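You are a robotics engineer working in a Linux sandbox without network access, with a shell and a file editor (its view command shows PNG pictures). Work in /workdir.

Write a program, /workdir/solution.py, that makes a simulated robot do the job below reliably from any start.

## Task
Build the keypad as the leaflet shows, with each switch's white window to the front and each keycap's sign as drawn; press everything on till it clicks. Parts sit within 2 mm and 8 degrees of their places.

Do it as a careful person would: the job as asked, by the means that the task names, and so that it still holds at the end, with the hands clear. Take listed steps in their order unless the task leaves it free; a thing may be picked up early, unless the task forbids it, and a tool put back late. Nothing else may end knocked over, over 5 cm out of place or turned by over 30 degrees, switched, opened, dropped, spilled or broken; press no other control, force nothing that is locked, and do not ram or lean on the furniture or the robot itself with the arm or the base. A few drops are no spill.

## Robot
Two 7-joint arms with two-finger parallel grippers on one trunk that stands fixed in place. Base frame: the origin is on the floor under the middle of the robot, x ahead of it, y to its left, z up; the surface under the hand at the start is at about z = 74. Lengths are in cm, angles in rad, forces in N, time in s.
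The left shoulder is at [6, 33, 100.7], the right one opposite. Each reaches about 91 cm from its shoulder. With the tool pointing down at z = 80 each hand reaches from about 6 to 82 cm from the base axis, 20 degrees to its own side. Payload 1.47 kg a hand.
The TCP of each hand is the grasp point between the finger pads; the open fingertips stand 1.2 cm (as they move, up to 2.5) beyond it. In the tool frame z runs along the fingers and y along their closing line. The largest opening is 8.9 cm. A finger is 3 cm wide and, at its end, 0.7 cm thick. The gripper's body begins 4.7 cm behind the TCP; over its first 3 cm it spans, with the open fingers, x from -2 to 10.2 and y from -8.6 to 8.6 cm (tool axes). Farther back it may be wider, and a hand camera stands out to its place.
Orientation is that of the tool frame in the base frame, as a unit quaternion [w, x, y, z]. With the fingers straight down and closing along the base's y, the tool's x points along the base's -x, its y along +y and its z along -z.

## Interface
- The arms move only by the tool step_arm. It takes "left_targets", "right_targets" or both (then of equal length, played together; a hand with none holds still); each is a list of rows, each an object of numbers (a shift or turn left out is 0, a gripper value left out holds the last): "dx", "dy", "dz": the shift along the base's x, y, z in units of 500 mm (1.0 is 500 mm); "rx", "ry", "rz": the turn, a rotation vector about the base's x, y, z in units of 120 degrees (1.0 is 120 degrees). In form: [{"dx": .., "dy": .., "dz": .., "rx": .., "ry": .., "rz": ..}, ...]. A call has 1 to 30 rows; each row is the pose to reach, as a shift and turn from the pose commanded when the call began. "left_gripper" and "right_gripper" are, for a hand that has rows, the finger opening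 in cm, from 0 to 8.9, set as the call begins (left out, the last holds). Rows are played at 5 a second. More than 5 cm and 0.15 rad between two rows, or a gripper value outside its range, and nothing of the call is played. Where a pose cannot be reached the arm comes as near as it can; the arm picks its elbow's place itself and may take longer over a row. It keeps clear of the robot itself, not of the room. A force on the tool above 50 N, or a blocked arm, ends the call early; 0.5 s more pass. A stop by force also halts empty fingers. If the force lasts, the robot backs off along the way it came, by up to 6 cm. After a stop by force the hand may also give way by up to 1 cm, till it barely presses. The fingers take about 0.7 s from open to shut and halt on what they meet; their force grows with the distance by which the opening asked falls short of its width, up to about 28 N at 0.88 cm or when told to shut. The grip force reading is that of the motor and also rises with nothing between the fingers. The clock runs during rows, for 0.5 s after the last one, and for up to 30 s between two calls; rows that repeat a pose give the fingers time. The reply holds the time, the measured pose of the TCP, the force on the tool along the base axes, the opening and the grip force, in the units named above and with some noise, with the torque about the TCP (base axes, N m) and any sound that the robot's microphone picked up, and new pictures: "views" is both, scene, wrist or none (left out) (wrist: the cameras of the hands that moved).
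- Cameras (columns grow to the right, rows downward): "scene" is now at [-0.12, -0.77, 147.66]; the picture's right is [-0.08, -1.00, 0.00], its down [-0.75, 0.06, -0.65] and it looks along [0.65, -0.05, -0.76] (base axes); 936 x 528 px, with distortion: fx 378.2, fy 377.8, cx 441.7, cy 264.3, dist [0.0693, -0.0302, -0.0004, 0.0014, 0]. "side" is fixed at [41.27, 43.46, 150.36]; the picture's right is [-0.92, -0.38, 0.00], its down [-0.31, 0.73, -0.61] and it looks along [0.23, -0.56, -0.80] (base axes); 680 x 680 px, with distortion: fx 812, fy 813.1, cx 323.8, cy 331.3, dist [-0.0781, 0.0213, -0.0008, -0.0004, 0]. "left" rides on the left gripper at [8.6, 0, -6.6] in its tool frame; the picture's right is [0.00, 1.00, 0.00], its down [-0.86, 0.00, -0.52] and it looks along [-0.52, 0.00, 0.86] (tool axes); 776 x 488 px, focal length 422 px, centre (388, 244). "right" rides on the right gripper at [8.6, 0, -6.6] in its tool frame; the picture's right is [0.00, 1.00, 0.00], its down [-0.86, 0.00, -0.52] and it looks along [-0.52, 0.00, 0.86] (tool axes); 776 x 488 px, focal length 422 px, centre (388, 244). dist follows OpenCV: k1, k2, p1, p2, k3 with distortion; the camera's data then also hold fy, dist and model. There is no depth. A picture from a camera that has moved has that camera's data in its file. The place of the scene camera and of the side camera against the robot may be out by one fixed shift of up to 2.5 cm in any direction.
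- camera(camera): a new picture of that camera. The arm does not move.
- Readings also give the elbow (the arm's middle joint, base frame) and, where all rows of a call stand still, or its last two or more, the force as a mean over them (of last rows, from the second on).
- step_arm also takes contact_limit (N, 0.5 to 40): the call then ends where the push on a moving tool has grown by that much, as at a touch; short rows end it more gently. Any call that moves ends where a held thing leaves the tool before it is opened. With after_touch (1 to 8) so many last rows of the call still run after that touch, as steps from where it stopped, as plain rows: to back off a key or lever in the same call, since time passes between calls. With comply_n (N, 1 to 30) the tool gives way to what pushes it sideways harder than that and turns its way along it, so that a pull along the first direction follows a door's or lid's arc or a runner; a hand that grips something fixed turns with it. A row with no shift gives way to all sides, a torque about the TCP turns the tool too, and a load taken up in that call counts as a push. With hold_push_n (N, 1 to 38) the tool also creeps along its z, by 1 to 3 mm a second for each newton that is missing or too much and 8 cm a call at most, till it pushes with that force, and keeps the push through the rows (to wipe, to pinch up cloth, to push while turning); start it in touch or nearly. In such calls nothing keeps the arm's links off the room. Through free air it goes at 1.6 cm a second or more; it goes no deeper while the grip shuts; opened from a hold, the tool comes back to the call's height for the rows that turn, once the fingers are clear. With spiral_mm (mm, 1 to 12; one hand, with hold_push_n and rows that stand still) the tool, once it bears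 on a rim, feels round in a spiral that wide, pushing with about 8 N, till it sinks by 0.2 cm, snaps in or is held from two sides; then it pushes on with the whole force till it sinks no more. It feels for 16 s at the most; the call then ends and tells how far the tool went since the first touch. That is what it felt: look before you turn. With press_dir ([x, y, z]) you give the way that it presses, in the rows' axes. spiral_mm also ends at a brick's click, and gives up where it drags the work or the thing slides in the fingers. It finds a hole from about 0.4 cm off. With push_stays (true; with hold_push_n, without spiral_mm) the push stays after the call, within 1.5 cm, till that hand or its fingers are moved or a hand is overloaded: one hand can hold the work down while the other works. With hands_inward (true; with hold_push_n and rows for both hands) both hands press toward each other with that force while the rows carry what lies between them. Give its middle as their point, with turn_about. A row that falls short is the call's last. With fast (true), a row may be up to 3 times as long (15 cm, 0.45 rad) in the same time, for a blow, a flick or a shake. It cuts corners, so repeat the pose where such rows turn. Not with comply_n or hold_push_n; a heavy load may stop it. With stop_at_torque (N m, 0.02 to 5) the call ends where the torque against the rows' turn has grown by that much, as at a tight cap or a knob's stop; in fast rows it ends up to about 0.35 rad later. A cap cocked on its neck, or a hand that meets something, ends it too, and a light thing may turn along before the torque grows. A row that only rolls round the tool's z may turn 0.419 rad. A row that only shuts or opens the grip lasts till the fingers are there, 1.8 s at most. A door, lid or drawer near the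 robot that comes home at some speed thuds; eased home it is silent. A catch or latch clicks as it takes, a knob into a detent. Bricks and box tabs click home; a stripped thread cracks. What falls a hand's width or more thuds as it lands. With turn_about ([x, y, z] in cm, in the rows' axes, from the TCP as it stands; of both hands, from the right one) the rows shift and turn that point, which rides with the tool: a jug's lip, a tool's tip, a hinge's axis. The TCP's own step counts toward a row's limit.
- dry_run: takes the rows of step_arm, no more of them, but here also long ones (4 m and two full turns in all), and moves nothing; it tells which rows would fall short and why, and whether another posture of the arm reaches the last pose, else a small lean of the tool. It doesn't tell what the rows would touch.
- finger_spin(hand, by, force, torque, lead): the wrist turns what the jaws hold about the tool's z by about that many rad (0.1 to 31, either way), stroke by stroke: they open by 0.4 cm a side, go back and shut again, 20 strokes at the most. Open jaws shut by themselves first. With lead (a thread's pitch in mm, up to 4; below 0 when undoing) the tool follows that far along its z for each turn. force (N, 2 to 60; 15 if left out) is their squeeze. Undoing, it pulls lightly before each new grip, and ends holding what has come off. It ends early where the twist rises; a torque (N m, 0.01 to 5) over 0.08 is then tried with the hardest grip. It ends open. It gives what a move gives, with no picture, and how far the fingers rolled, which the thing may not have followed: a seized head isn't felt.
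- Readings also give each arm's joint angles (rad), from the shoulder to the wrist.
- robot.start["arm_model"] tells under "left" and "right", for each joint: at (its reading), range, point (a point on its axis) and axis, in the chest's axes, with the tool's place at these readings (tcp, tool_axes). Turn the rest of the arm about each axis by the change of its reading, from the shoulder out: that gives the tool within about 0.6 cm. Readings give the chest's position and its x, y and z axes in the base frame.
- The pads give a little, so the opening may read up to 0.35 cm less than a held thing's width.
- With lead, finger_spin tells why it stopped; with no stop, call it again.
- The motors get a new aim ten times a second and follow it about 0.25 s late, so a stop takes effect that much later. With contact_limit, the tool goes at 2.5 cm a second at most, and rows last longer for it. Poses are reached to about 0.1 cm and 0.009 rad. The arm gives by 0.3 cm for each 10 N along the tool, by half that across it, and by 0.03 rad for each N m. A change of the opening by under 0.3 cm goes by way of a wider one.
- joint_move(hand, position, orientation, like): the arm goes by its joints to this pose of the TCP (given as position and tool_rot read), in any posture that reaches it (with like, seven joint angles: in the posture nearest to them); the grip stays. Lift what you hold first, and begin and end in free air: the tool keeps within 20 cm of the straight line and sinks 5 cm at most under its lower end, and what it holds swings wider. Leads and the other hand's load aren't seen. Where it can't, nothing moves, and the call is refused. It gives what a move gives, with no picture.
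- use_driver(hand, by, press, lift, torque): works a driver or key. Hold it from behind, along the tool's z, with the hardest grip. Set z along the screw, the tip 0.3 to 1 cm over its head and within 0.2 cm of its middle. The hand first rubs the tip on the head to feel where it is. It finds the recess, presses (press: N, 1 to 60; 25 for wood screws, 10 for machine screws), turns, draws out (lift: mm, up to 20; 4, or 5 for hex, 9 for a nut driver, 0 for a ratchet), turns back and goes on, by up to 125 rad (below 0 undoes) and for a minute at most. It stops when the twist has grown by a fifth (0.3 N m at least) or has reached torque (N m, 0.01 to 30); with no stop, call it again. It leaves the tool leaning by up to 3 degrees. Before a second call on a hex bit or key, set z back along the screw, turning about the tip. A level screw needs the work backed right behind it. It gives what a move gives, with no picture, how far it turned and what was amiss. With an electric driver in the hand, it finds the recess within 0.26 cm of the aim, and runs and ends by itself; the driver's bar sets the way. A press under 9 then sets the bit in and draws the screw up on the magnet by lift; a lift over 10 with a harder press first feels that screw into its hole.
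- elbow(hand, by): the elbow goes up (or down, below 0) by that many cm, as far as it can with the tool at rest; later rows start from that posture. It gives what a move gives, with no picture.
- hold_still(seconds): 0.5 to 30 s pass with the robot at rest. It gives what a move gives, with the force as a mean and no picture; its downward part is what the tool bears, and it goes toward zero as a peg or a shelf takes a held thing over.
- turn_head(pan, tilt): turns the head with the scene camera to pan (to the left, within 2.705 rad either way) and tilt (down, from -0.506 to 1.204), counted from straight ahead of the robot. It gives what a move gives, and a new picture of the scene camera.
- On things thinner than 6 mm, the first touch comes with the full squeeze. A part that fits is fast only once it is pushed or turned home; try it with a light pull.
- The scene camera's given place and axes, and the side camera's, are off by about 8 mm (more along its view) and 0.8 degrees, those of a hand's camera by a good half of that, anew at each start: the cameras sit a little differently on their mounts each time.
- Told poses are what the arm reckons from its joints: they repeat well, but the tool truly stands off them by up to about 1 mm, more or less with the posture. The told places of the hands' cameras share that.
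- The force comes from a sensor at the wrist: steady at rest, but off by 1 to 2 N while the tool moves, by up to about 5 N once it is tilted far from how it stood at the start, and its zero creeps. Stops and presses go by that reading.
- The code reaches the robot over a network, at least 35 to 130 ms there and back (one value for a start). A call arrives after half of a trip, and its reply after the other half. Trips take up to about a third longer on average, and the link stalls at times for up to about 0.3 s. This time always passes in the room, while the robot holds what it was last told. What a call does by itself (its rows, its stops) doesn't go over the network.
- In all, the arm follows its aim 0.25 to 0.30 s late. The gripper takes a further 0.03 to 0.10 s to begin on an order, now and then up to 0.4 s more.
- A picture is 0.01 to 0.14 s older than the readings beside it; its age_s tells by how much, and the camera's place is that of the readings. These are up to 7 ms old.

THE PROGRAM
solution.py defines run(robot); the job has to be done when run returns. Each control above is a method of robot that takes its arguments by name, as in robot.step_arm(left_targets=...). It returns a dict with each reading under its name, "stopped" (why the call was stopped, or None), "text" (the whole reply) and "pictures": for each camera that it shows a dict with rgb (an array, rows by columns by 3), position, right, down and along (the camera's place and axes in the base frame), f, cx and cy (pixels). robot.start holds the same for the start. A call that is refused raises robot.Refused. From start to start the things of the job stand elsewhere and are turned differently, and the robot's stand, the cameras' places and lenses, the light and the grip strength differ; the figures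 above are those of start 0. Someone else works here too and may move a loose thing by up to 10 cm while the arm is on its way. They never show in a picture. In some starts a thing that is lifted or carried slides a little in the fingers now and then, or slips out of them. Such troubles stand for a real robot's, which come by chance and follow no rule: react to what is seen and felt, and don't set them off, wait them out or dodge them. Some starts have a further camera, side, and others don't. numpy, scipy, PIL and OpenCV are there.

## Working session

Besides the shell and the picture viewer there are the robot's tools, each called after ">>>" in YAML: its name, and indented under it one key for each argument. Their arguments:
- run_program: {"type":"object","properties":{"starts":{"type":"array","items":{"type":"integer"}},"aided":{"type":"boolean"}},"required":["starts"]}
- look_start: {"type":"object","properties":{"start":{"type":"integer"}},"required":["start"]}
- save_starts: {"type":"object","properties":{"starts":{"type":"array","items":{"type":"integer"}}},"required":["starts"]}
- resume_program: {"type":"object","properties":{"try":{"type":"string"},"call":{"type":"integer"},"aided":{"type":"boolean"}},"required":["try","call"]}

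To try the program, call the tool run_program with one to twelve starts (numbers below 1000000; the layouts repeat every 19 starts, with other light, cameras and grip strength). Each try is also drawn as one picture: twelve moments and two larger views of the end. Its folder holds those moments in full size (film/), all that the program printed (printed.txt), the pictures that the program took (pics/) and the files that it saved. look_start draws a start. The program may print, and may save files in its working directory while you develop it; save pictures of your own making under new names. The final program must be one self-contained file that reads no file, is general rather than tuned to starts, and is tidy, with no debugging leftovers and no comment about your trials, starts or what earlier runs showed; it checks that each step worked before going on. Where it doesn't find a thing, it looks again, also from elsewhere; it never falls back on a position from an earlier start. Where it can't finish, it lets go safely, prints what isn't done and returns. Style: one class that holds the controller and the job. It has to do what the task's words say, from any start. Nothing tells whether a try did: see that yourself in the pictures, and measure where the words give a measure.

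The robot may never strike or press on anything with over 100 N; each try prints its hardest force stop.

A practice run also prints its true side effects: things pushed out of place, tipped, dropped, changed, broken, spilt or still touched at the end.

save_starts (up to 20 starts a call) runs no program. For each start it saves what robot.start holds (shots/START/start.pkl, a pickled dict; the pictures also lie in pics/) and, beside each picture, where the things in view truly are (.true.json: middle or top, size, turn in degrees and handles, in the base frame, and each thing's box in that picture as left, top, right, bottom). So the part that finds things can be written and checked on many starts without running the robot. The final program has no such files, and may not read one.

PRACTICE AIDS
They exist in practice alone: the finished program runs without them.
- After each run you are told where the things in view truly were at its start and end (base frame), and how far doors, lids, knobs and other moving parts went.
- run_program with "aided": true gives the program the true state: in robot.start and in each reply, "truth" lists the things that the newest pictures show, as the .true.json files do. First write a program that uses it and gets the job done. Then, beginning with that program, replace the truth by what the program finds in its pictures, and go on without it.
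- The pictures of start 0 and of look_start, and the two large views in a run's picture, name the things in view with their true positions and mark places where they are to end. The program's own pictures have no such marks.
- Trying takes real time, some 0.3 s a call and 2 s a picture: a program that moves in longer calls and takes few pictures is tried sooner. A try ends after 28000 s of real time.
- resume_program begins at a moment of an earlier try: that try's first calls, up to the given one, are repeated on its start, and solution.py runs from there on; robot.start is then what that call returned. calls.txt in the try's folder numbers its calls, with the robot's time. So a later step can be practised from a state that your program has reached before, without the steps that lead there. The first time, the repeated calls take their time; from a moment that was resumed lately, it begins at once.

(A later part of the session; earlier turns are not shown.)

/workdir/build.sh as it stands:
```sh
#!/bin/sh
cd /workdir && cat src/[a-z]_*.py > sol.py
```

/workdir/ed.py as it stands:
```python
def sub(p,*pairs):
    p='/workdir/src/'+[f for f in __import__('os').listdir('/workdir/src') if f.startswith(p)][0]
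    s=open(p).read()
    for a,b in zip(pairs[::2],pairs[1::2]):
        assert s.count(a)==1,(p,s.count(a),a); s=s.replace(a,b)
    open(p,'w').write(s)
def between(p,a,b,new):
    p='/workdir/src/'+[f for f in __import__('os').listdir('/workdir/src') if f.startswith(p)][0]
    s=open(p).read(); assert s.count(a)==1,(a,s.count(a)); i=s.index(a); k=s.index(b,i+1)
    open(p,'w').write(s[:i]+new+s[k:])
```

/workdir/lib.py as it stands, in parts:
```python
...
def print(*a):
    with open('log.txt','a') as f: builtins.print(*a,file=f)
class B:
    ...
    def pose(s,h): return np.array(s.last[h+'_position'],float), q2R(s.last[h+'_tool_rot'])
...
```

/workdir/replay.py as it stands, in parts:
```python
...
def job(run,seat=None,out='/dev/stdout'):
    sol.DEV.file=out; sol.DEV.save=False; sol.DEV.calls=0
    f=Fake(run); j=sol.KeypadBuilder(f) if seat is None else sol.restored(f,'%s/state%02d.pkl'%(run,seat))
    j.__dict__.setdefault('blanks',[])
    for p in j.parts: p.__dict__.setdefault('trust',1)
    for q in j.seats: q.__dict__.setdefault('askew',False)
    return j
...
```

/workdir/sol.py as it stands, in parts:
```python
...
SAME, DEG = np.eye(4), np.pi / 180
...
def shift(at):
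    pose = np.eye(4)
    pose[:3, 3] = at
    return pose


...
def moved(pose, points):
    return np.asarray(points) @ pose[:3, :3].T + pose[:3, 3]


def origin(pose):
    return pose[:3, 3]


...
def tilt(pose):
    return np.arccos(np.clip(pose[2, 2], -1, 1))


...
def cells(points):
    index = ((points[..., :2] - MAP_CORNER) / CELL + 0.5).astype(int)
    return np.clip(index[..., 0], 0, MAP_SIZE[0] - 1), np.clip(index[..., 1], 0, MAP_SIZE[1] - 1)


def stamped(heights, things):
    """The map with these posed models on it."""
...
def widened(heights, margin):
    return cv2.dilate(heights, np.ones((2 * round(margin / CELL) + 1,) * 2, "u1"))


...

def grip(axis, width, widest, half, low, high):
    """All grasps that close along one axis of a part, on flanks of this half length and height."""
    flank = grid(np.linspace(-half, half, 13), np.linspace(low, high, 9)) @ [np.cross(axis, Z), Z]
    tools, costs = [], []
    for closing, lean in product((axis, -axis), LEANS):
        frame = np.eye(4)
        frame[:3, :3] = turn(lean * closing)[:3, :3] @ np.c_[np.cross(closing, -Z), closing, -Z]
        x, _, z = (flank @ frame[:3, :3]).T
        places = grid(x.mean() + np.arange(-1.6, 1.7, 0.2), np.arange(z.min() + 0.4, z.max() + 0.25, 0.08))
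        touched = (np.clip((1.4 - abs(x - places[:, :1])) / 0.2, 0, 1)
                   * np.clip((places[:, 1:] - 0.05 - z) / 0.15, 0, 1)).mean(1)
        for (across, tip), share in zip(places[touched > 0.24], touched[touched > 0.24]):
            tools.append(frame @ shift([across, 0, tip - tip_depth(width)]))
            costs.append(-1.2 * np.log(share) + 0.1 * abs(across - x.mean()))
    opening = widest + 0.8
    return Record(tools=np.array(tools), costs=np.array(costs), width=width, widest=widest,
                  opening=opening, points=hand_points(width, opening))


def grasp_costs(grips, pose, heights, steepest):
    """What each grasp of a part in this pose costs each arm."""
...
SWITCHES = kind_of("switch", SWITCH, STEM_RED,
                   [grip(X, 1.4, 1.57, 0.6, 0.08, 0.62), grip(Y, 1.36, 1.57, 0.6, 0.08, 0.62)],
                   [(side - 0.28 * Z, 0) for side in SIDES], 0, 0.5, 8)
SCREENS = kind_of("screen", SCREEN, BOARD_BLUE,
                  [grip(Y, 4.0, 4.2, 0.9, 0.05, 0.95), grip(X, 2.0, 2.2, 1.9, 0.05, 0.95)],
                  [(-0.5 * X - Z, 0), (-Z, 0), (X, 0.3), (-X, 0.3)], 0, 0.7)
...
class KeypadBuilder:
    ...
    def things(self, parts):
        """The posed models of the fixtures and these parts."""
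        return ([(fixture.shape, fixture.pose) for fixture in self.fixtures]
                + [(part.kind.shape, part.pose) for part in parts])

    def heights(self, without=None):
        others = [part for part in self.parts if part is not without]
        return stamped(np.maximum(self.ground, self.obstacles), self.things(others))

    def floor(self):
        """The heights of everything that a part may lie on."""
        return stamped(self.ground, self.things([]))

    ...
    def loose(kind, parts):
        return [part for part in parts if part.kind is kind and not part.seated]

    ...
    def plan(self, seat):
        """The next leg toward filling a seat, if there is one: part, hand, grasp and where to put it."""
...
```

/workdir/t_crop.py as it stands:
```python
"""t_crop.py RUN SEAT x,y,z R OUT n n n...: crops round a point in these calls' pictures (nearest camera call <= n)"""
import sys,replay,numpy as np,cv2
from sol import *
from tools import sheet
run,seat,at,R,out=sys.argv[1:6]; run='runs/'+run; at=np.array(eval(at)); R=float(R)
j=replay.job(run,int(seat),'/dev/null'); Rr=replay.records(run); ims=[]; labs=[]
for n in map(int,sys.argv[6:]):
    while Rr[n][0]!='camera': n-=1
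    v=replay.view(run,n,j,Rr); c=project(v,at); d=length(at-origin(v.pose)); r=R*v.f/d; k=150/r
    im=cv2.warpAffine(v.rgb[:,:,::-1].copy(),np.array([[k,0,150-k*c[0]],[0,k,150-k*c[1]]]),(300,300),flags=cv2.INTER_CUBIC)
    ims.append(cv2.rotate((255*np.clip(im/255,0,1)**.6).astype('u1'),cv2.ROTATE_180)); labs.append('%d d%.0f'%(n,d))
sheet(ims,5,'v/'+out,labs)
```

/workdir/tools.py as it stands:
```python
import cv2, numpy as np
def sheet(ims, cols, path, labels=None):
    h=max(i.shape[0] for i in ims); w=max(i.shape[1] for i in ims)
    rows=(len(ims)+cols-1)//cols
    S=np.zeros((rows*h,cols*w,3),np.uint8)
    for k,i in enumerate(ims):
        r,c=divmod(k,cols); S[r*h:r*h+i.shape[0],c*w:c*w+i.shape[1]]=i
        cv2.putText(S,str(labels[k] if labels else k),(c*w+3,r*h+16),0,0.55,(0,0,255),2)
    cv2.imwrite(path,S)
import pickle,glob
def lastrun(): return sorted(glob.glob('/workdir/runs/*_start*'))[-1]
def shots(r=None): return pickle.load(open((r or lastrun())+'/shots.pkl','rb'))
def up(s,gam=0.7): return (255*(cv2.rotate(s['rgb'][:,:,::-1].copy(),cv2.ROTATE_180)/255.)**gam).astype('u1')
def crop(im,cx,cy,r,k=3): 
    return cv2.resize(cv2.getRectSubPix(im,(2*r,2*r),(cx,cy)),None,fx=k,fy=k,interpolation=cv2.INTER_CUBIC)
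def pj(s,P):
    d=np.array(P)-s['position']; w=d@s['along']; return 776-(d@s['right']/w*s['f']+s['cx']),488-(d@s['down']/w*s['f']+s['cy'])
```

View /workdir/v/c10.png

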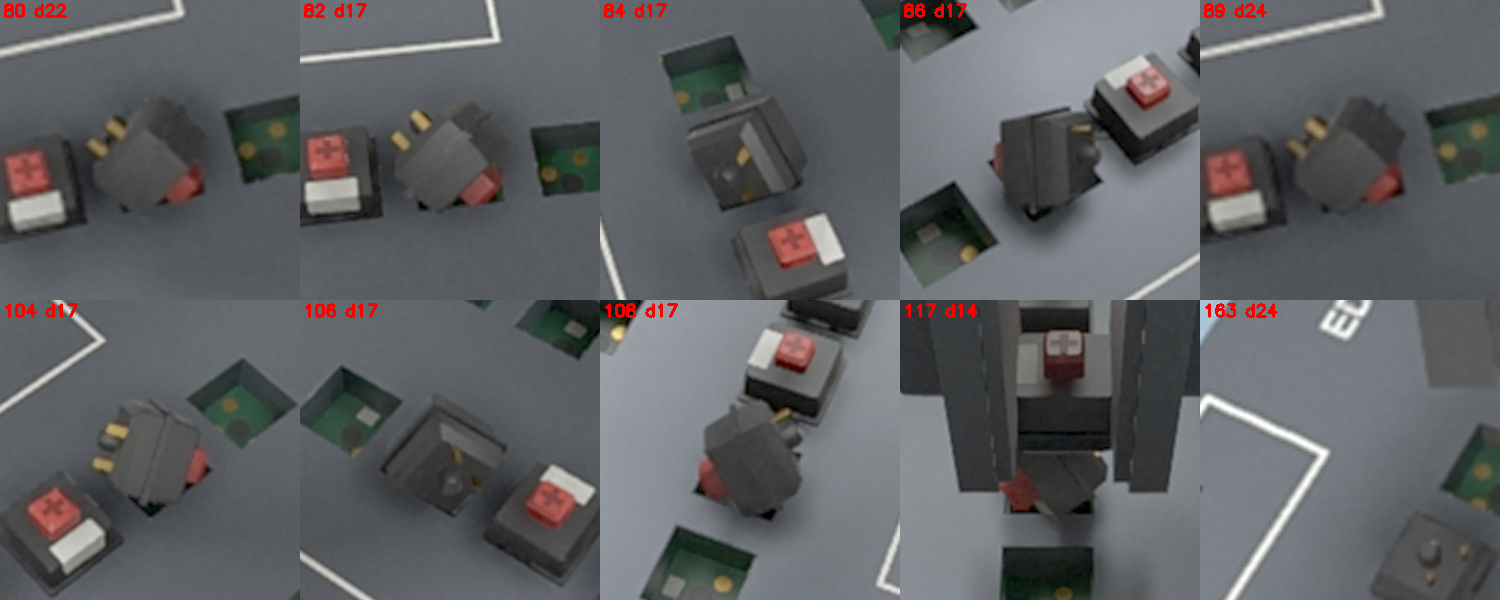

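```bash
cd /workdir && for s in 3 5 16; do echo == $s; grep "TROUBLE\|FORCED\|examined\|shove\|gone\|NOTE\|plan \|====" runs/016_start$s/log.txt | grep -v "heard: snap" | awk '/====/{h=$0; n=0; next} {n++; b[n]=$0; if(n==2){print h; print b[1]} if(n>=2) print}' | sed 's/NOTE stopped in row/stop/; s/: the force on the tool changed.*//; s/ own .*//; s/ was \[.*\]//; s/keycap//' | cut -c1-125; done
```

```text
== 3
  64  101.3 ==== seat 2 cpu 32.86
  64  101.3 plan switch right cost 1.43 from [61.68 7.17 75.72] 0.02 to [59.92 -7.29 76.43] 0.00 leans 0.02 0.00
  74  115.8 FORCED DROP switch [60.62 -1.62 79.20]
  76  118.6 TROUBLE the part slipped out of the fingers
  86  141.4    examined switch 0.59 3 [60.12 0.87 75.53] tilt 137.25
  86  141.4 plan switch right cost 1.44 from [55.59 3.91 75.70] 0.00 to [59.78 -7.40 76.35] 0.00 leans 0.00 0.00
 158  248.9 ==== seat 6 cpu 54.90
 158  248.9 plan switch right cost 1.94 from [61.74 3.89 75.76] 0.04 to [55.92 -7.36 76.42] 0.00 leans 0.04 0.00
 168  263.7 FORCED DROP switch [55.88 -7.26 79.19]
 170  266.4 TROUBLE the part slipped out of the fingers
 179  284.1    examined switch 0.61 3 [55.90 -7.47 76.76] tilt 87.31
 179  284.1 shove left switch [55.90 -7.36 76.75] [-6.10 0.00 0.00] [0.17 0.00 -0.98] [58.43 -7.47 79.96]
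 185  310.2       stop 5 (left hand)
 188  317.1       NOTE heard: thud
 196  333.5    examined switch 0.75 3 [43.00 12.78 74.84] tilt 100.95
 196  333.5 plan switch right cost 12.83 from [43.10 12.74 74.86] 100.95 to [50.61 0.60 75.39] 74.36 leans 10.95 15.64
 222  382.4    examined switch 0.85 3 [50.58 0.65 75.57] tilt 74.51
 222  382.4 plan switch left cost 9.59 from [50.69 0.65 75.54] 74.51 to [55.71 7.09 75.64] 0.00 leans 69.51 5.00
 239  413.7 plan switch left cost 1.50 from [55.75 7.11 75.71] 0.00 to [55.90 -7.39 76.35] 0.00 leans 0.00 0.00
 248  429.4       NOTE left hand out of reach, approached as far as the arm can: row 14 (row 14: joint 1 at its end (1 is at 
 249  430.3       NOTE left hand out of reach, approached as far as the arm can: row 1 (row 1: joint 1 at its end (1 is at th
 262  447.3 ==== seat 7 cpu 98.58
 262  447.3 plan switch left cost 16.82 from [60.15 0.81 75.61] 137.26 to [50.50 0.49 75.39] 74.36 leans 47.34 15.64
 266  455.1       stop 4 (left hand)
 285  479.6    examined switch 0.75 3 [50.38 0.94 75.55] tilt 102.08
 285  479.6 plan switch right cost 12.91 from [50.39 0.83 75.58] 102.08 to [50.61 0.60 75.39] 74.36 leans 12.10 15.64
 294  504.0 TROUBLE the fingers did not close properly on the switch
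 304  522.2    examined switch 0.00 3 [50.38 0.94 75.55] tilt 103.34
 315  552.4    examined switch 0.78 3 [50.15 6.00 75.52] tilt 102.16
 315  552.4 plan switch right cost 12.88 from [50.06 5.93 75.54] 102.16 to [50.61 0.60 75.39] 74.36 leans 12.19 15.64
 340  603.5    examined switch 0.82 3 [50.58 0.65 75.57] tilt 74.08
 340  603.5 plan switch left cost 9.42 from [50.68 0.65 75.54] 74.08 to [55.68 4.01 75.70] 0.00 leans 69.08 5.00
 357  635.7 plan switch left cost 1.38 from [55.77 3.92 75.70] 0.00 to [55.82 -9.51 76.38] 0.00 leans 0.00 0.00
 364  644.3       NOTE left hand out of reach, approached as far as the arm can: row 12 (row 12: joint 1 at its end (1 is at 
 365  645.1       NOTE left hand out of reach, approached as far as the arm can: row 1 (row 1: joint 1 at its end (1 is at th
 378  662.3 ==== seat 8 cpu 140.75
 385  675.6    examined screen 0.86 3 [43.01 -12.94 74.98] tilt 90.17
 385  675.6 plan screen right cost 7.41 from [43.16 -12.97 74.98] 90.17 to [50.55 0.55 75.11] 26.57 leans 22.17 41.43
 393  701.3 FORCED DROP screen [47.74 -4.90 77.02]
 395  704.0 TROUBLE the part slipped out of the fingers
 404  718.7    examined screen 0.82 3 [47.91 -4.87 75.24] tilt 26.18
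 404  718.7 plan screen right cost 1.69 from [47.96 -4.91 75.10] 26.18 to [63.82 -6.34 76.39] 0.00 leans 26.18 0.00
 440  767.7 ==== seat 10 cpu 162.29
 440  767.7 plan purple  right cost 1.66 from [62.69 -24.01 74.63] 0.01 to [59.90 -7.40 77.00] 0.00 leans 0.01 0.00
 447  779.4 FORCED DROP purple  [60.10 -8.79 78.89]
 449  782.1 TROUBLE the part slipped out of the fingers
 459  801.5    examined purple  0.70 3 [61.83 -6.35 76.93] tilt 179.32
 459  801.5 shove left purple  [61.83 -6.35 77.46] [0.00 7.60 0.00] [-0.00 -0.50 -0.87] [61.83 -7.81 79.76]
 474  849.2    examined purple  0.73 3 [61.82 -0.45 75.56] tilt 93.35
 474  849.2 plan purple  left cost 10.72 from [61.82 0.08 75.59] 93.35 to [51.03 0.60 75.83] 90.00 leans 3.43 0.00
 501  904.2    examined purple  0.90 3 [49.11 0.72 75.30] tilt 179.77
 501  904.2 plan purple  right cost 14.78 from [49.11 0.72 75.83] 179.77 to [49.97 0.60 75.83] 90.00 leans 60.09 30.00
 526  962.2    examined purple  0.90 3 [50.50 0.54 75.65] tilt 92.97
 526  962.2 plan purple  right cost 7.56 from [49.97 0.52 75.68] 92.97 to [50.26 0.60 75.04] 26.57 leans 24.97 41.43
 550 1018.8    examined purple  0.93 3 [50.12 0.63 75.31] tilt 0.36
 550 1018.8 plan purple  left cost 1.15 from [50.12 0.63 74.79] 0.36 to [59.79 -7.41 77.00] 0.00 leans 0.36 0.00
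 559 1042.7       NOTE left hand out of reach, approached as far as the arm can: row 13 (row 13: joint 1 at its end (1 is at 
 560 1043.4       NOTE left hand out of reach, approached as far as the arm can: row 1 (row 1: joint 1 at its end (1 is at th
 608 1101.1 ==== seat 13 cpu 238.55
 608 1101.1 plan pink  right cost 1.09 from [57.74 -24.07 74.64] 0.03 to [55.90 -9.52 76.92] 0.00 leans 0.03 0.00
 615 1109.4 FORCED DROP pink  [56.69 -15.38 78.45]
 617 1111.9 TROUBLE the part slipped out of the fingers
 626 1126.0    examined pink  0.93 3 [55.22 -18.44 75.21] tilt 179.63
 626 1126.0 plan pink  right cost 15.21 from [55.23 -18.43 75.74] 179.63 to [49.97 0.60 75.83] 90.00 leans 59.78 30.00
 650 1178.2    examined pink  0.92 3 [50.43 0.65 75.66] tilt 92.85
 650 1178.2 plan pink  right cost 8.22 from [49.90 0.65 75.69] 92.85 to [50.26 0.60 75.04] 26.57 leans 32.85 33.43
 675 1236.4    examined pink  0.91 3 [50.20 0.63 75.29] tilt 0.49
 675 1236.4 plan pink  left cost 0.93 from [50.20 0.63 74.76] 0.49 to [55.82 -9.47 76.95] 0.00 leans 0.49 0.00
 711 1292.0 ==== seat 15 cpu 284.23
 711 1292.0 plan yellow  right cost 1.17 from [62.73 -19.78 74.61] 0.12 to [55.89 -5.32 77.01] 0.00 leans 0.12 0.00
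 718 1303.3 FORCED DROP yellow  [57.53 -9.07 79.00]
 720 1306.1 TROUBLE the part slipped out of the fingers
 729 1322.6    examined yellow  0.71 3 [57.51 -8.53 77.34] tilt 92.46
 729 1322.6 shove right yellow  [56.99 -8.45 77.36] [-0.00 -8.10 0.00] [0.00 0.17 -0.98] [57.90 -6.09 80.41]
 742 1369.7    examined yellow  0.85 3 [57.87 -16.73 75.58] tilt 93.05
 742 1369.7 shove left yellow  [57.35 -16.77 75.61] [-7.50 0.00 0.00] [0.34 0.00 -0.94] [59.89 -16.75 77.70]
 757 1425.3    examined yellow  0.91 3 [51.30 -16.78 75.56] tilt 92.73
 757 1425.3 plan yellow  right cost 7.55 from [50.77 -16.78 75.58] 92.73 to [50.26 0.60 75.04] 26.57 leans 24.74 41.43
 761 1451.2       stop 4 (right hand)
 782 1482.4    examined yellow  0.92 3 [50.17 0.67 75.31] tilt 0.14
 782 1482.4 plan yellow  right cost 1.17 from [50.17 0.67 74.79] 0.14 to [55.79 -5.28 76.94] 0.00 leans 0.14 0.00
 817 1533.2 ==== seat 17 cpu 360.91
 817 1533.2 plan knob right cost 0.51 from [72.54 -30.99 74.64] 0.23 to [59.87 -12.80 76.59] 0.00 leans 0.23 0.00
 826 1548.9 FORCED DROP knob [64.07 -14.25 82.90]
 828 1551.6 TROUBLE the part slipped out of the fingers
 837 1566.8    examined knob 0.70 3 [65.11 -12.01 77.49] tilt 90.58
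 837 1566.8 plan knob right cost 6.59 from [64.49 -12.41 77.49] 90.58 to [50.73 0.37 75.13] 26.57 leans 17.88 48.43
 838 1582.2       NOTE right hand out of reach, approached as far as the arm can: row 15 (row 15: joint 1 at its end (1 is at
 839 1583.0       NOTE right hand out of reach, approached as far as the arm can: row 1 (row 1: joint 1 at its end (1 is at t
 866 1625.2    examined knob 0.71 3 [50.88 0.22 75.55] tilt 0.60
 866 1625.2 plan knob right cost 0.35 from [50.87 0.22 74.81] 0.60 to [59.83 -12.78 76.64] 0.00 leans 0.60 0.00
== 5
  64   96.0 ==== seat 2 cpu 26.68
  64   96.0 plan switch right cost 1.43 from [61.70 8.34 75.73] 0.01 to [59.89 -12.55 76.40] 0.00 leans 0.01 0.00
  71  104.5 FORCED DROP switch [60.87 -0.49 79.15]
  73  107.0 TROUBLE the part slipped out of the fingers
  82  124.9    examined switch 0.81 3 [55.65 0.02 76.66] tilt 34.73
  82  124.9 plan switch right cost 1.44 from [55.56 5.29 75.70] 0.02 to [59.86 -12.61 76.38] 0.00 leans 0.02 0.00
 151  212.4 ==== seat 6 cpu 45.99
 151  212.4 plan switch left cost 4.97 from [55.75 2.18 75.70] 0.03 to [61.75 5.41 75.70] 0.00 leans 0.03 0.00
 159  221.7 FORCED DROP switch [55.76 2.21 78.87]
 161  224.2 TROUBLE the part slipped out of the fingers
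 164  227.7 plan switch left cost 4.98 from [55.66 2.11 75.79] 0.03 to [61.62 5.33 75.79] 0.00 leans 0.03 0.00
 181  249.0 plan switch right cost 1.37 from [61.69 5.38 75.77] 0.00 to [55.94 -12.41 76.49] 0.00 leans 0.00 0.00
 198  271.0 ==== seat 7 cpu 52.87
 198  271.0 plan switch right cost 5.72 from [55.68 0.10 76.52] 34.76 to [61.71 -1.14 75.66] 0.00 leans 34.76 0.00
 215  290.3 plan switch right cost 1.43 from [61.75 -1.10 75.70] 0.00 to [55.87 -14.64 76.42] 0.00 leans 0.00 0.00
 233  309.3 ==== seat 8 cpu 55.34
 240  322.2    examined screen 0.92 3 [75.34 10.30 75.37] tilt 25.79
 240  322.2 plan screen left cost 6.75 from [75.35 10.37 75.23] 25.79 to [50.87 -4.50 75.19] 26.57 leans 19.21 18.43
 247  347.2 FORCED DROP screen [58.35 -0.01 77.52]
 249  349.9 TROUBLE the part slipped out of the fingers
 259  369.7    examined screen 0.89 3 [58.37 -0.15 76.37] tilt 26.35
 259  369.7 plan screen right cost 1.76 from [58.43 -0.12 76.23] 26.35 to [63.70 -11.57 76.39] 0.00 leans 26.35 0.00
 302  419.7 ==== seat 10 cpu 79.64
 302  419.7 plan purple  right cost 1.44 from [62.64 -29.08 74.72] 0.01 to [59.79 -12.61 77.07] 0.00 leans 0.01 0.00
 309  430.3 FORCED DROP purple  [61.48 -22.41 79.00]
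 311  432.8 TROUBLE the part slipped out of the fingers
 315  441.5 plan purple  left cost 4.70 from [61.59 -22.53 74.72] 0.03 to [59.80 -12.53 76.98] 0.00 leans 30.03 30.00
 320  452.9       stop 4 (left hand)
 368  506.0 ==== seat 13 cpu 84.35
 368  506.0 plan pink  right cost 0.90 from [57.68 -29.05 74.72] 0.02 to [55.74 -14.73 77.00] 0.00 leans 0.02 0.00
 375  514.2 FORCED DROP pink  [56.14 -17.69 78.60]
 377  517.0 TROUBLE the part slipped out of the fingers
 386  532.1    examined pink  0.85 3 [56.84 -16.41 77.08] tilt 179.65
 386  532.1 shove right pink  [56.84 -16.40 77.61] [7.60 -0.00 0.00] [-0.34 0.00 -0.94] [54.83 -16.40 79.87]
 389  551.3       stop 6 (right hand)
 399  569.5    examined pink  0.76 3 [58.24 -16.44 77.06] tilt 179.94
 399  569.5 plan pink  left cost 15.68 from [58.24 -16.44 77.59] 179.94 to [50.27 -4.50 75.91] 90.00 leans 59.96 30.00
 412  609.0 TROUBLE the part slipped out of the fingers
 413  610.1       stop 3 (left hand): the held thing left the tool; the commanded pose is now the measured one
 422  627.9    examined pink  0.92 3 [50.26 -4.79 75.74] tilt 93.00
 422  627.9 plan pink  right cost 8.28 from [49.73 -4.79 75.77] 93.00 to [50.56 -4.50 75.12] 26.57 leans 25.00 41.43
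 445  673.4    examined pink  0.92 3 [50.43 -4.48 75.37] tilt 0.32
 445  673.4 plan pink  left cost 0.94 from [50.43 -4.47 74.85] 0.32 to [55.97 -14.76 76.92] 0.00 leans 0.32 0.00
 483  726.8 ==== seat 15 cpu 139.54
 483  726.8 plan yellow  right cost 1.14 from [62.70 -24.88 74.70] 0.00 to [55.93 -10.53 77.01] 0.00 leans 0.00 0.00
 490  736.3 FORCED DROP yellow  [60.72 -21.52 78.94]
 492  739.0 TROUBLE the part slipped out of the fingers
 495  744.6 plan yellow  right cost 5.27 from [61.06 -21.28 74.72] 0.02 to [50.80 -4.50 74.72] 0.00 leans 0.02 0.00
 518  774.2    examined yellow  0.94 3 [50.71 -4.48 75.35] tilt 0.49
 518  774.2 plan yellow  left cost 1.09 from [50.71 -4.48 74.82] 0.49 to [55.99 -10.43 76.98] 0.00 leans 0.49 0.00
 553  825.5 ==== seat 17 cpu 151.29
 553  825.5 plan knob right cost 0.51 from [50.36 -15.87 74.72] 0.21 to [59.97 -17.97 76.65] 0.00 leans 0.21 0.00
 562  840.8 FORCED DROP knob [61.45 -16.95 83.19]
 564  843.3 TROUBLE the part slipped out of the fingers
 573  859.3    examined knob 0.00 3 [55.98 -12.32 78.52] tilt 65.69
 582  884.9    examined knob 0.46 3 [59.80 -10.05 78.76] tilt 68.30
 591  910.1    examined knob 0.55 3 [64.71 -17.68 77.60] tilt 91.63
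 591  910.1 plan knob right cost 5.87 from [64.49 -18.38 77.62] 91.63 to [51.03 -4.43 75.21] 26.57 leans 23.65 41.43
 617  958.2    examined knob 0.73 3 [51.13 -4.63 75.59] tilt 0.58
 617  958.2 plan knob right cost 0.36 from [51.13 -4.63 74.86] 0.58 to [59.98 -17.92 76.66] 0.00 leans 0.58 0.00
== 16
  64  109.2 ==== seat 2 cpu 33.05
  64  109.2 plan switch left cost 3.04 from [71.76 9.00 75.74] 0.02 to [69.96 -2.29 76.42] 0.00 leans 10.00 10.00
  71  117.0 FORCED DROP switch [70.86 3.30 79.13]
  73  119.7 TROUBLE the part slipped out of the fingers
  86  149.7    examined switch 0.73 3 [69.06 5.43 75.59] tilt 99.26
  86  149.7 plan switch left cost 3.14 from [65.73 8.95 75.74] 0.03 to [70.04 -2.39 76.44] 0.00 leans 15.02 15.00
 239  328.4 ==== seat 6 cpu 60.58
 239  328.4 plan switch left cost 1.95 from [71.70 12.16 75.72] 0.03 to [65.85 -2.39 76.41] 0.00 leans 0.03 0.00
 247  342.9 FORCED DROP switch [65.91 -2.28 77.89]
 249  345.7 TROUBLE the part slipped out of the fingers
 253  352.9    gone switch [69.15 5.49 75.61]
 260  371.9    examined switch 0.72 3 [69.06 5.43 75.62] tilt 98.62
 274  402.4 ==== seat 7 cpu 76.37
 274  402.4 shove right switch [69.15 5.49 75.63] [-8.10 0.00 0.00] [0.34 0.00 -0.94] [71.08 5.43 78.66]
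 278  410.9       stop 6 (right hand)
 288  431.6    examined switch 0.69 3 [68.85 5.54 75.50] tilt 98.65
 288  431.6 shove left switch [68.94 5.60 75.52] [-8.10 0.00 0.00] [0.17 -0.00 -0.98] [71.34 5.54 77.63]
 301  472.3    examined switch 0.73 3 [61.93 4.15 75.47] tilt 99.17
 301  472.3 shove left switch [61.92 4.26 75.49] [-1.80 -3.12 0.00] [0.17 0.30 -0.94] [62.93 5.91 77.71]
 313  507.4    examined switch 0.68 3 [61.72 0.79 75.55] tilt 138.51
 313  507.4 shove left switch [61.65 0.82 75.63] [0.00 5.60 0.00] [-0.00 -0.17 -0.98] [61.71 -1.56 77.59]
 326  545.3    examined switch 0.82 3 [61.63 5.98 75.51] tilt 74.72
 326  545.3 plan switch left cost 10.37 from [61.55 6.06 75.48] 74.72 to [65.78 12.17 75.67] 0.00 leans 6.75 68.00
 344  577.2 plan switch left cost 2.02 from [65.73 12.13 75.65] 0.00 to [65.82 -4.46 76.35] 0.00 leans 5.00 5.00
 352  590.7       NOTE left hand out of reach, approached as far as the arm can: row 22 (row 22: joint 1 at its end (1 is at 
 353  591.6       NOTE left hand out of reach, approached as far as the arm can: row 1 (row 1: joint 1 at its end (1 is at th
 367  616.5 ==== seat 8 cpu 136.43
 374  632.9    examined screen 0.89 3 [76.11 12.27 75.34] tilt 26.63
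 374  632.9 shove left screen [76.13 12.20 75.20] [-1.00 1.73 0.00] [0.17 -0.30 -0.94] [77.43 10.01 77.73]
 388  666.1    examined screen 0.83 3 [75.69 13.27 75.34] tilt 26.44
 388  666.1 shove left screen [75.73 13.21 75.20] [-0.52 1.93 0.00] [0.13 -0.48 -0.87] [76.27 10.98 77.76]
 391  684.8       stop 4 (left hand)
 400  699.4    examined screen 0.84 3 [75.68 13.76 75.34] tilt 26.33
 400  699.4 shove left screen [75.72 13.70 75.21] [-0.52 1.93 0.00] [0.13 -0.48 -0.87] [76.28 11.30 77.77]
 403  717.4       stop 4 (left hand)
 412  732.0    examined screen 0.84 3 [75.66 14.00 75.35] tilt 26.25
 412  732.0 shove left screen [75.70 13.95 75.21] [-0.52 1.93 0.00] [0.13 -0.48 -0.87] [76.28 11.45 77.77]
 415  749.6       stop 4 (left hand)
 424  764.1    examined screen 0.85 3 [75.62 14.41 75.35] tilt 26.20
 424  764.1 shove left screen [75.67 14.36 75.21] [-0.52 1.93 0.00] [0.09 -0.33 -0.94] [76.39 11.22 77.74]
 427  781.2       stop 4 (left hand)
 436  796.4    examined screen 0.84 3 [75.74 14.48 75.35] tilt 26.46
 436  796.4 shove left screen [75.79 14.44 75.22] [-0.52 1.93 0.00] [0.13 -0.48 -0.87] [76.38 11.80 77.78]
 439  818.6       stop 4 (left hand)
 448  834.6    examined screen 0.84 3 [75.44 15.17 75.36] tilt 26.40
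 448  834.6 plan screen left cost 5.57 from [75.49 15.14 75.22] 26.40 to [73.75 -1.29 76.46] 0.00 leans 41.40 15.00
 455  861.8 FORCED DROP screen [74.45 5.85 77.95]
 457  865.4 TROUBLE the part slipped out of the fingers
 466  882.9    examined screen 0.76 3 [73.65 6.25 75.78] tilt 90.00
 496  948.3    examined screen 0.18 3 [71.04 4.99 76.37] tilt 151.58
 507  984.3    examined screen 0.86 3 [81.02 6.95 75.75] tilt 90.25
 507  984.3 plan screen left cost 9.18 from [81.13 6.85 75.75] 90.25 to [60.47 4.80 75.13] 26.57 leans 45.25 18.43
 532 1034.3    examined screen 0.90 3 [60.49 4.81 75.33] tilt 26.18
 532 1034.3 plan screen right cost 3.22 from [60.55 4.81 75.19] 26.18 to [73.74 -1.31 76.40] 0.00 leans 36.18 10.00
 571 1095.5 ==== seat 10 cpu 287.20
 571 1095.5 plan purple  right cost 1.92 from [72.84 -18.97 74.63] 0.03 to [69.64 -2.14 76.99] 0.00 leans 0.03 0.00
 580 1112.6 FORCED DROP purple  [72.08 -14.83 79.03]
 582 1115.1 TROUBLE the part slipped out of the fingers
 591 1129.4    examined purple  0.73 3 [71.67 -14.44 75.89] tilt 28.13
 591 1129.4 plan purple  right cost 2.60 from [71.90 -14.35 75.43] 28.13 to [69.59 -2.16 76.99] 0.00 leans 19.60 22.00
 644 1202.7 ==== seat 13 cpu 301.11
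 644 1202.7 plan pink  right cost 0.91 from [67.71 -19.00 74.65] 0.06 to [65.70 -4.49 76.98] 0.00 leans 0.06 0.00
 651 1211.5 FORCED DROP pink  [65.61 -4.45 78.44]
 653 1214.0 TROUBLE the part slipped out of the fingers
 662 1228.3    examined pink  0.92 3 [65.68 -4.40 77.81] tilt 3.18
 691 1274.0 ==== seat 15 cpu 314.61
 691 1274.0 plan yellow  right cost 1.61 from [73.78 -13.74 74.60] 0.22 to [65.63 -0.30 76.98] 0.00 leans 5.00 5.00
 699 1282.5 FORCED DROP yellow  [73.62 -13.67 78.91]
 701 1285.2 TROUBLE the part slipped out of the fingers
 704 1287.7 plan yellow  right cost 1.55 from [73.20 -13.17 74.65] 0.05 to [65.60 -0.25 76.96] 0.00 leans 4.97 5.00
 740 1326.8 ==== seat 17 cpu 317.58
 740 1326.8 plan knob right cost 0.82 from [76.80 -25.26 74.66] 0.30 to [69.70 -7.80 76.65] 0.00 leans 4.74 5.00
 749 1342.0 FORCED DROP knob [79.49 -24.87 82.88]
 751 1344.7 TROUBLE the part slipped out of the fingers
 760 1362.2    examined knob 0.20 3 [84.68 -22.08 75.81] tilt 85.38
 769 1393.4    examined knob 0.49 3 [69.45 -2.19 78.99] tilt 76.16
 769 1393.4 plan knob right cost 6.27 from [68.73 -2.19 78.82] 76.16 to [60.40 5.37 75.15] 26.57 leans 8.85 48.43
 775 1412.9 TROUBLE the fingers did not close properly on the knob
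 784 1429.5    examined knob 0.00 3 [69.62 -2.32 78.99] tilt 89.88
 794 1461.0    examined knob 0.00 3 [66.06 0.06 78.22] tilt 95.35
 804 1489.5    examined knob 0.23 3 [84.67 -22.10 75.87] tilt 86.29
 815 1525.0    examined knob 0.50 3 [65.51 -2.33 79.11] tilt 79.08
 815 1525.0 plan knob right cost 6.04 from [64.79 -2.33 78.98] 79.08 to [60.40 5.07 75.15] 26.57 leans 10.61 48.43
 821 1544.0 TROUBLE the fingers did not close properly on the knob
 830 1558.9    examined knob 0.49 3 [65.44 -2.09 78.46] tilt 88.22
 830 1558.9 plan knob left cost 7.60 from [64.70 -2.08 78.44] 88.22 to [60.40 5.73 75.15] 26.57 leans 1.83 63.43
 838 1589.2 TROUBLE the fingers did not close properly on the knob
 848 1609.5    examined knob 0.47 3 [65.60 -2.15 78.38] tilt 80.87
 857 1635.4    examined knob 0.01 3 [69.45 -2.35 78.62] tilt 91.30
 869 1667.5    examined knob 0.46 3 [65.94 2.09 78.27] tilt 75.16
 880 1700.4    examined knob 0.00 3 [65.83 -0.19 78.85] tilt 82.62
 890 1730.3    examined knob 0.00 3 [65.86 -0.42 78.36] tilt 87.79
 899 1753.5    examined knob 0.00 3 [75.21 -53.75 75.06] tilt 90.00
 909 1780.6    examined knob 0.37 3 [65.23 19.08 75.57] tilt 70.16
 919 1809.2    examined knob 0.27 3 [74.39 -8.44 76.27] tilt 52.46
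 929 1835.9    examined knob 0.36 3 [71.68 19.09 75.78] tilt 96.74
 940 1868.2    examined knob 0.54 3 [69.80 -0.11 78.93] tilt 81.77
```

```bash
cd /workdir && grep "plan screen\|noticed screen\|fixture" runs/011_start16/log.txt runs/016_start16/log.txt | cut -c1-190| head -8; cat > /tmp/t.py <<'E'
import sys; sys.path.insert(0,'/workdir')
import replay,time,sol,cv2
from sol import *
np.set_printoptions(precision=2,suppress=True)
ims=[]
for run in ('runs/011_start16','runs/016_start16'):
    j=replay.job(run,8,'/dev/null'); p=j.loose(SCREENS,j.parts)[0]; print(origin(p.pose),tilt(p.pose)/DEG,p.pose[:3,0])
    h=j.heights(); im=cv2.applyColorMap(np.clip((h-73.8)*40,0,255).astype('u1'),cv2.COLORMAP_TURBO)[::-1,::-1][50:550,150:900]; ims.append(im)
    H=j.heights(p)
    for name,hh in (('all',H),('noobst',stamped(j.ground,j.things([]))),('flat',j.ground)):
        c=grasp_costs(SCREENS.grips,p.pose,(widened(hh,.1),widened(hh,.3)),71*DEG); print(name,np.isfinite(c).sum(1),c.min(1))
cv2.imwrite('v/h.png',np.hstack(ims))
E
OMP_NUM_THREADS=1 python /tmp/t.py; OMP_NUM_THREADS=1 python t_crop.py 016_start16 8 76,13,75.3 7 c10.png 370 372 374 396 400
```

```text
runs/011_start16/log.txt:  28   44.3 fixture 0.82 [68.71 13.77 75.78 -0.000 -0.000 -3.14]
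runs/011_start16/log.txt:  28   44.3 fixture 0.89 [79.28 16.08 75.58 0.000 0.000 0.003]
runs/011_start16/log.txt:  28   44.3    noticed screen 0.83 [76.29 12.25 74.95 -0.27 -0.39 -1.15]
runs/011_start16/log.txt: 206  287.5 fixture 0.92 [68.75 13.77 75.71 0.000 0.000 0.002]
runs/011_start16/log.txt: 206  287.5 fixture 0.89 [79.28 16.09 75.57 0.000 0.000 0.002]
runs/011_start16/log.txt: 206  287.5    noticed screen 0.85 [75.95 12.22 75.43 -0.30 -0.39 -1.15]
runs/011_start16/log.txt: 206  287.5 plan screen left cost 8.50 from [75.95 12.22 75.43] to [60.47 5.10 75.08] grasp [1.19 0.00 2.63] lean 15.00 own 1.43
runs/011_start16/log.txt: 226  338.9 plan screen right cost 3.37 from [60.47 5.10 75.08] to [73.59 -1.25 76.32] grasp [0.01 0.00 2.75] lean 10.00 own 0.92
[76.29 12.25 74.95] 25.735333304720204 [ 0.35 -0.83  0.43]
all [0 0] [inf inf]
noobst [0 0] [inf inf]
flat [848   0] [0.39  inf]
[76.25 12.25 75.01] 25.76227820954219 [ 0.35 -0.83  0.43]
all [0 0] [inf inf]
noobst [0 0] [inf inf]
flat [1011    0] [0.36  inf]
```

View /workdir/v/h.png

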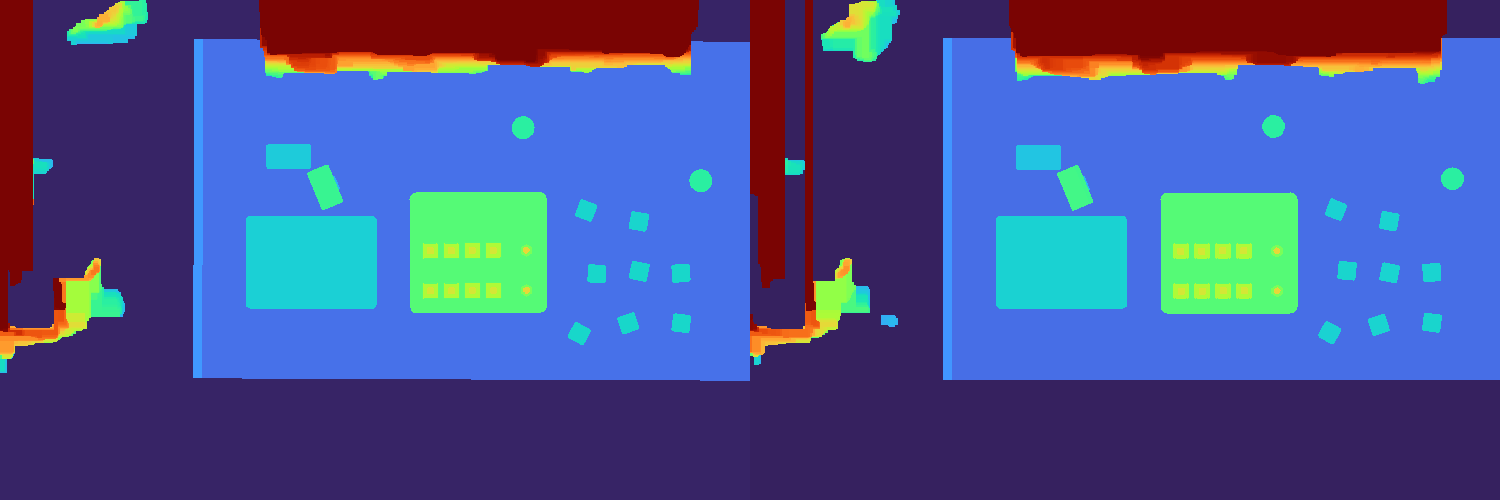

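View /workdir/v/c10.png

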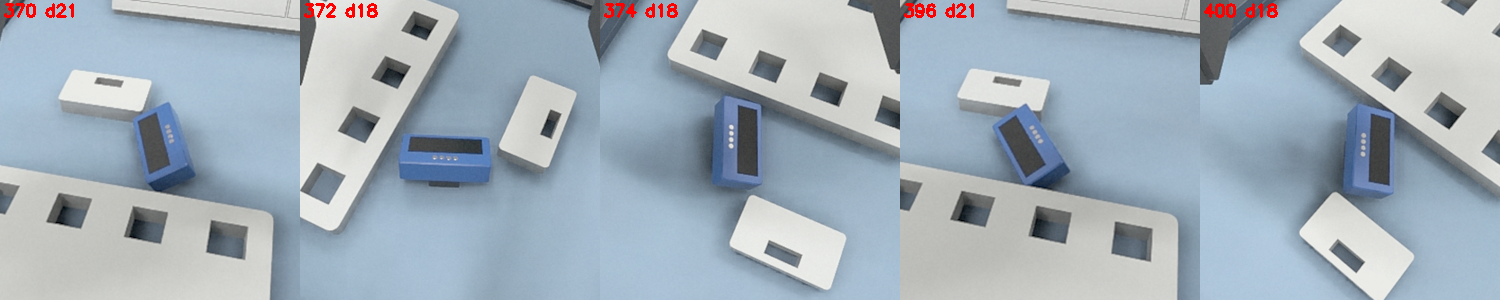

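```bash
cd /workdir && python - <<'E'
from ed import *
sub('e','''def grip(axis, width, widest, half, low, high):
    """All grasps that close along one axis of a part, on flanks of this half length and height."""
''','''def grip(axis, width, widest, half, low, high, least=0.24):
    """All grasps that close along one axis of a part and cover at least that share of its flanks."""
''','''zip(places[touched > 0.24], touched[touched > 0.24])''','''zip(places[touched > least], touched[touched > least])''',
'''[grip(Y, 4.0, 4.2, 0.9, 0.05, 0.95), grip(X, 2.0, 2.2, 1.9, 0.05, 0.95)]''','''[grip(Y, 4.0, 4.2, 0.9, 0.05, 0.95, 0.1), grip(X, 2.0, 2.2, 1.9, 0.05, 0.95, 0.2)]''')
E
./build.sh; cat > t_margin.py <<'E'
"""t_margin.py SEATS RUN...: do plans exist when the part is seen a bit lower or aside"""
import sys,replay,time,sol,os
from sol import *
np.set_printoptions(precision=2,suppress=True)
rng=np.random.default_rng(0)
for run in sys.argv[2:]:
  for seat in eval(sys.argv[1]):
    if not os.path.exists('%s/state%02d.pkl'%(run,seat)): continue
    j=replay.job(run,seat,'/dev/null'); j.failed_tools=[]; kind=j.seats[seat].kind; parts=j.loose(kind,j.parts)
    if not parts: continue
    P=[p.pose for p in parts]; out=[]; floor=j.floor()
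    for dz in (0,-.12):
        for p,Q in zip(parts,P):
            low=moved(Q,kind.shape.points)[:,2].min()-floor[cells(origin(Q))]
            p.pose=shift([0,0,dz-(low if kind is not SWITCHES else 0)])@Q
        t=time.time(); leg=j.plan(j.seats[seat])
        if not leg: out.append('FAIL'); continue
        T=leg.part.pose@leg.grasp; U=leg.end.pose@leg.grasp; i=np.argmin(abs(leg.grip.tools-leg.grasp).sum((1,2)))
        out.append('%s w%.1f %d>%d(%.2f)%s'%(leg.hand.name[0],leg.grip.width,np.arccos(-T[2,2])/DEG,np.arccos(-U[2,2])/DEG,np.exp(-leg.grip.costs[i]/1.2),'' if leg.end.base is j.body else ' stop'))
    if kind is SCREENS or any('FAIL' in o or 'stop' in o for o in out): print(run[5:],seat,kind.name,' | '.join(out),flush=True)
E
export OMP_NUM_THREADS=1; (timeout 500 python t_margin.py 'range(6,19)' runs/011_* > /tmp/m1.txt 2>&1 &); timeout 500 python t_margin.py 'range(6,19)' runs/013_* runs/014_* runs/016_start16; sleep 20; cat /tmp/m1.txt
```

```text
013_start1 6 switch l w1.4 9>68(0.24) stop | l w1.4 9>68(0.24) stop
013_start1 8 screen l w4.0 4>3(0.83) stop | l w4.0 4>3(0.77) stop
013_start4 6 switch r w1.4 22>21(0.35) | r w1.4 5>4(0.35) stop
013_start4 7 switch l w1.4 11>15(0.49) stop | l w1.4 11>15(0.42) stop
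013_start4 8 screen r w4.0 26>0(0.32) | r w4.0 26>0(0.32)
013_start6 6 switch r w1.4 11>45(0.43) stop | r w1.4 11>45(0.36) stop
013_start6 7 switch FAIL | FAIL
013_start6 8 screen l w4.0 27>0(0.25) | l w4.0 27>0(0.25)
013_start8 7 switch FAIL | FAIL
013_start8 8 screen r w4.0 2>22(0.85) stop | r w4.0 2>22(0.81) stop
014_start10 8 screen l w4.0 5>4(0.32) | l w4.0 10>10(0.17)
014_start13 8 screen l w4.0 19>18(0.57) stop | l w4.0 19>18(0.52) stop
014_start15 8 screen l w4.0 26>0(0.56) | l w4.0 21>4(0.49)
014_start9 8 screen r w4.0 24>0(0.57) | r w4.0 24>0(0.53)
016_start16 7 switch FAIL | FAIL
016_start16 8 screen l w4.0 15>10(0.12) stop | FAIL
011_start11 8 screen l w4.0 52>21(0.26) | l w4.0 52>21(0.25)
011_start12 8 screen l w4.0 19>10(0.41) | l w4.0 19>10(0.41)
011_start12 10 purple keycap r w1.8 0>0(0.57) stop | r w1.8 0>0(0.49) stop
011_start14 8 screen l w4.0 15>4(0.48) | l w4.0 15>4(0.38)
011_start16 8 screen l w4.0 47>21(0.09) | l w4.0 15>10(0.10) stop
011_start2 8 screen r w4.0 30>10(0.41) | r w4.0 30>10(0.42)
011_start3 8 screen l w4.0 28>60(0.30) stop | r w4.0 64>22(0.31) stop
011_start5 8 screen FAIL | FAIL
011_start7 7 switch r w1.4 14>14(0.25) | l w1.4 4>4(0.35) stop
011_start7 8 screen l w4.0 24>0(0.52) | l w4.0 24>0(0.52)
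```

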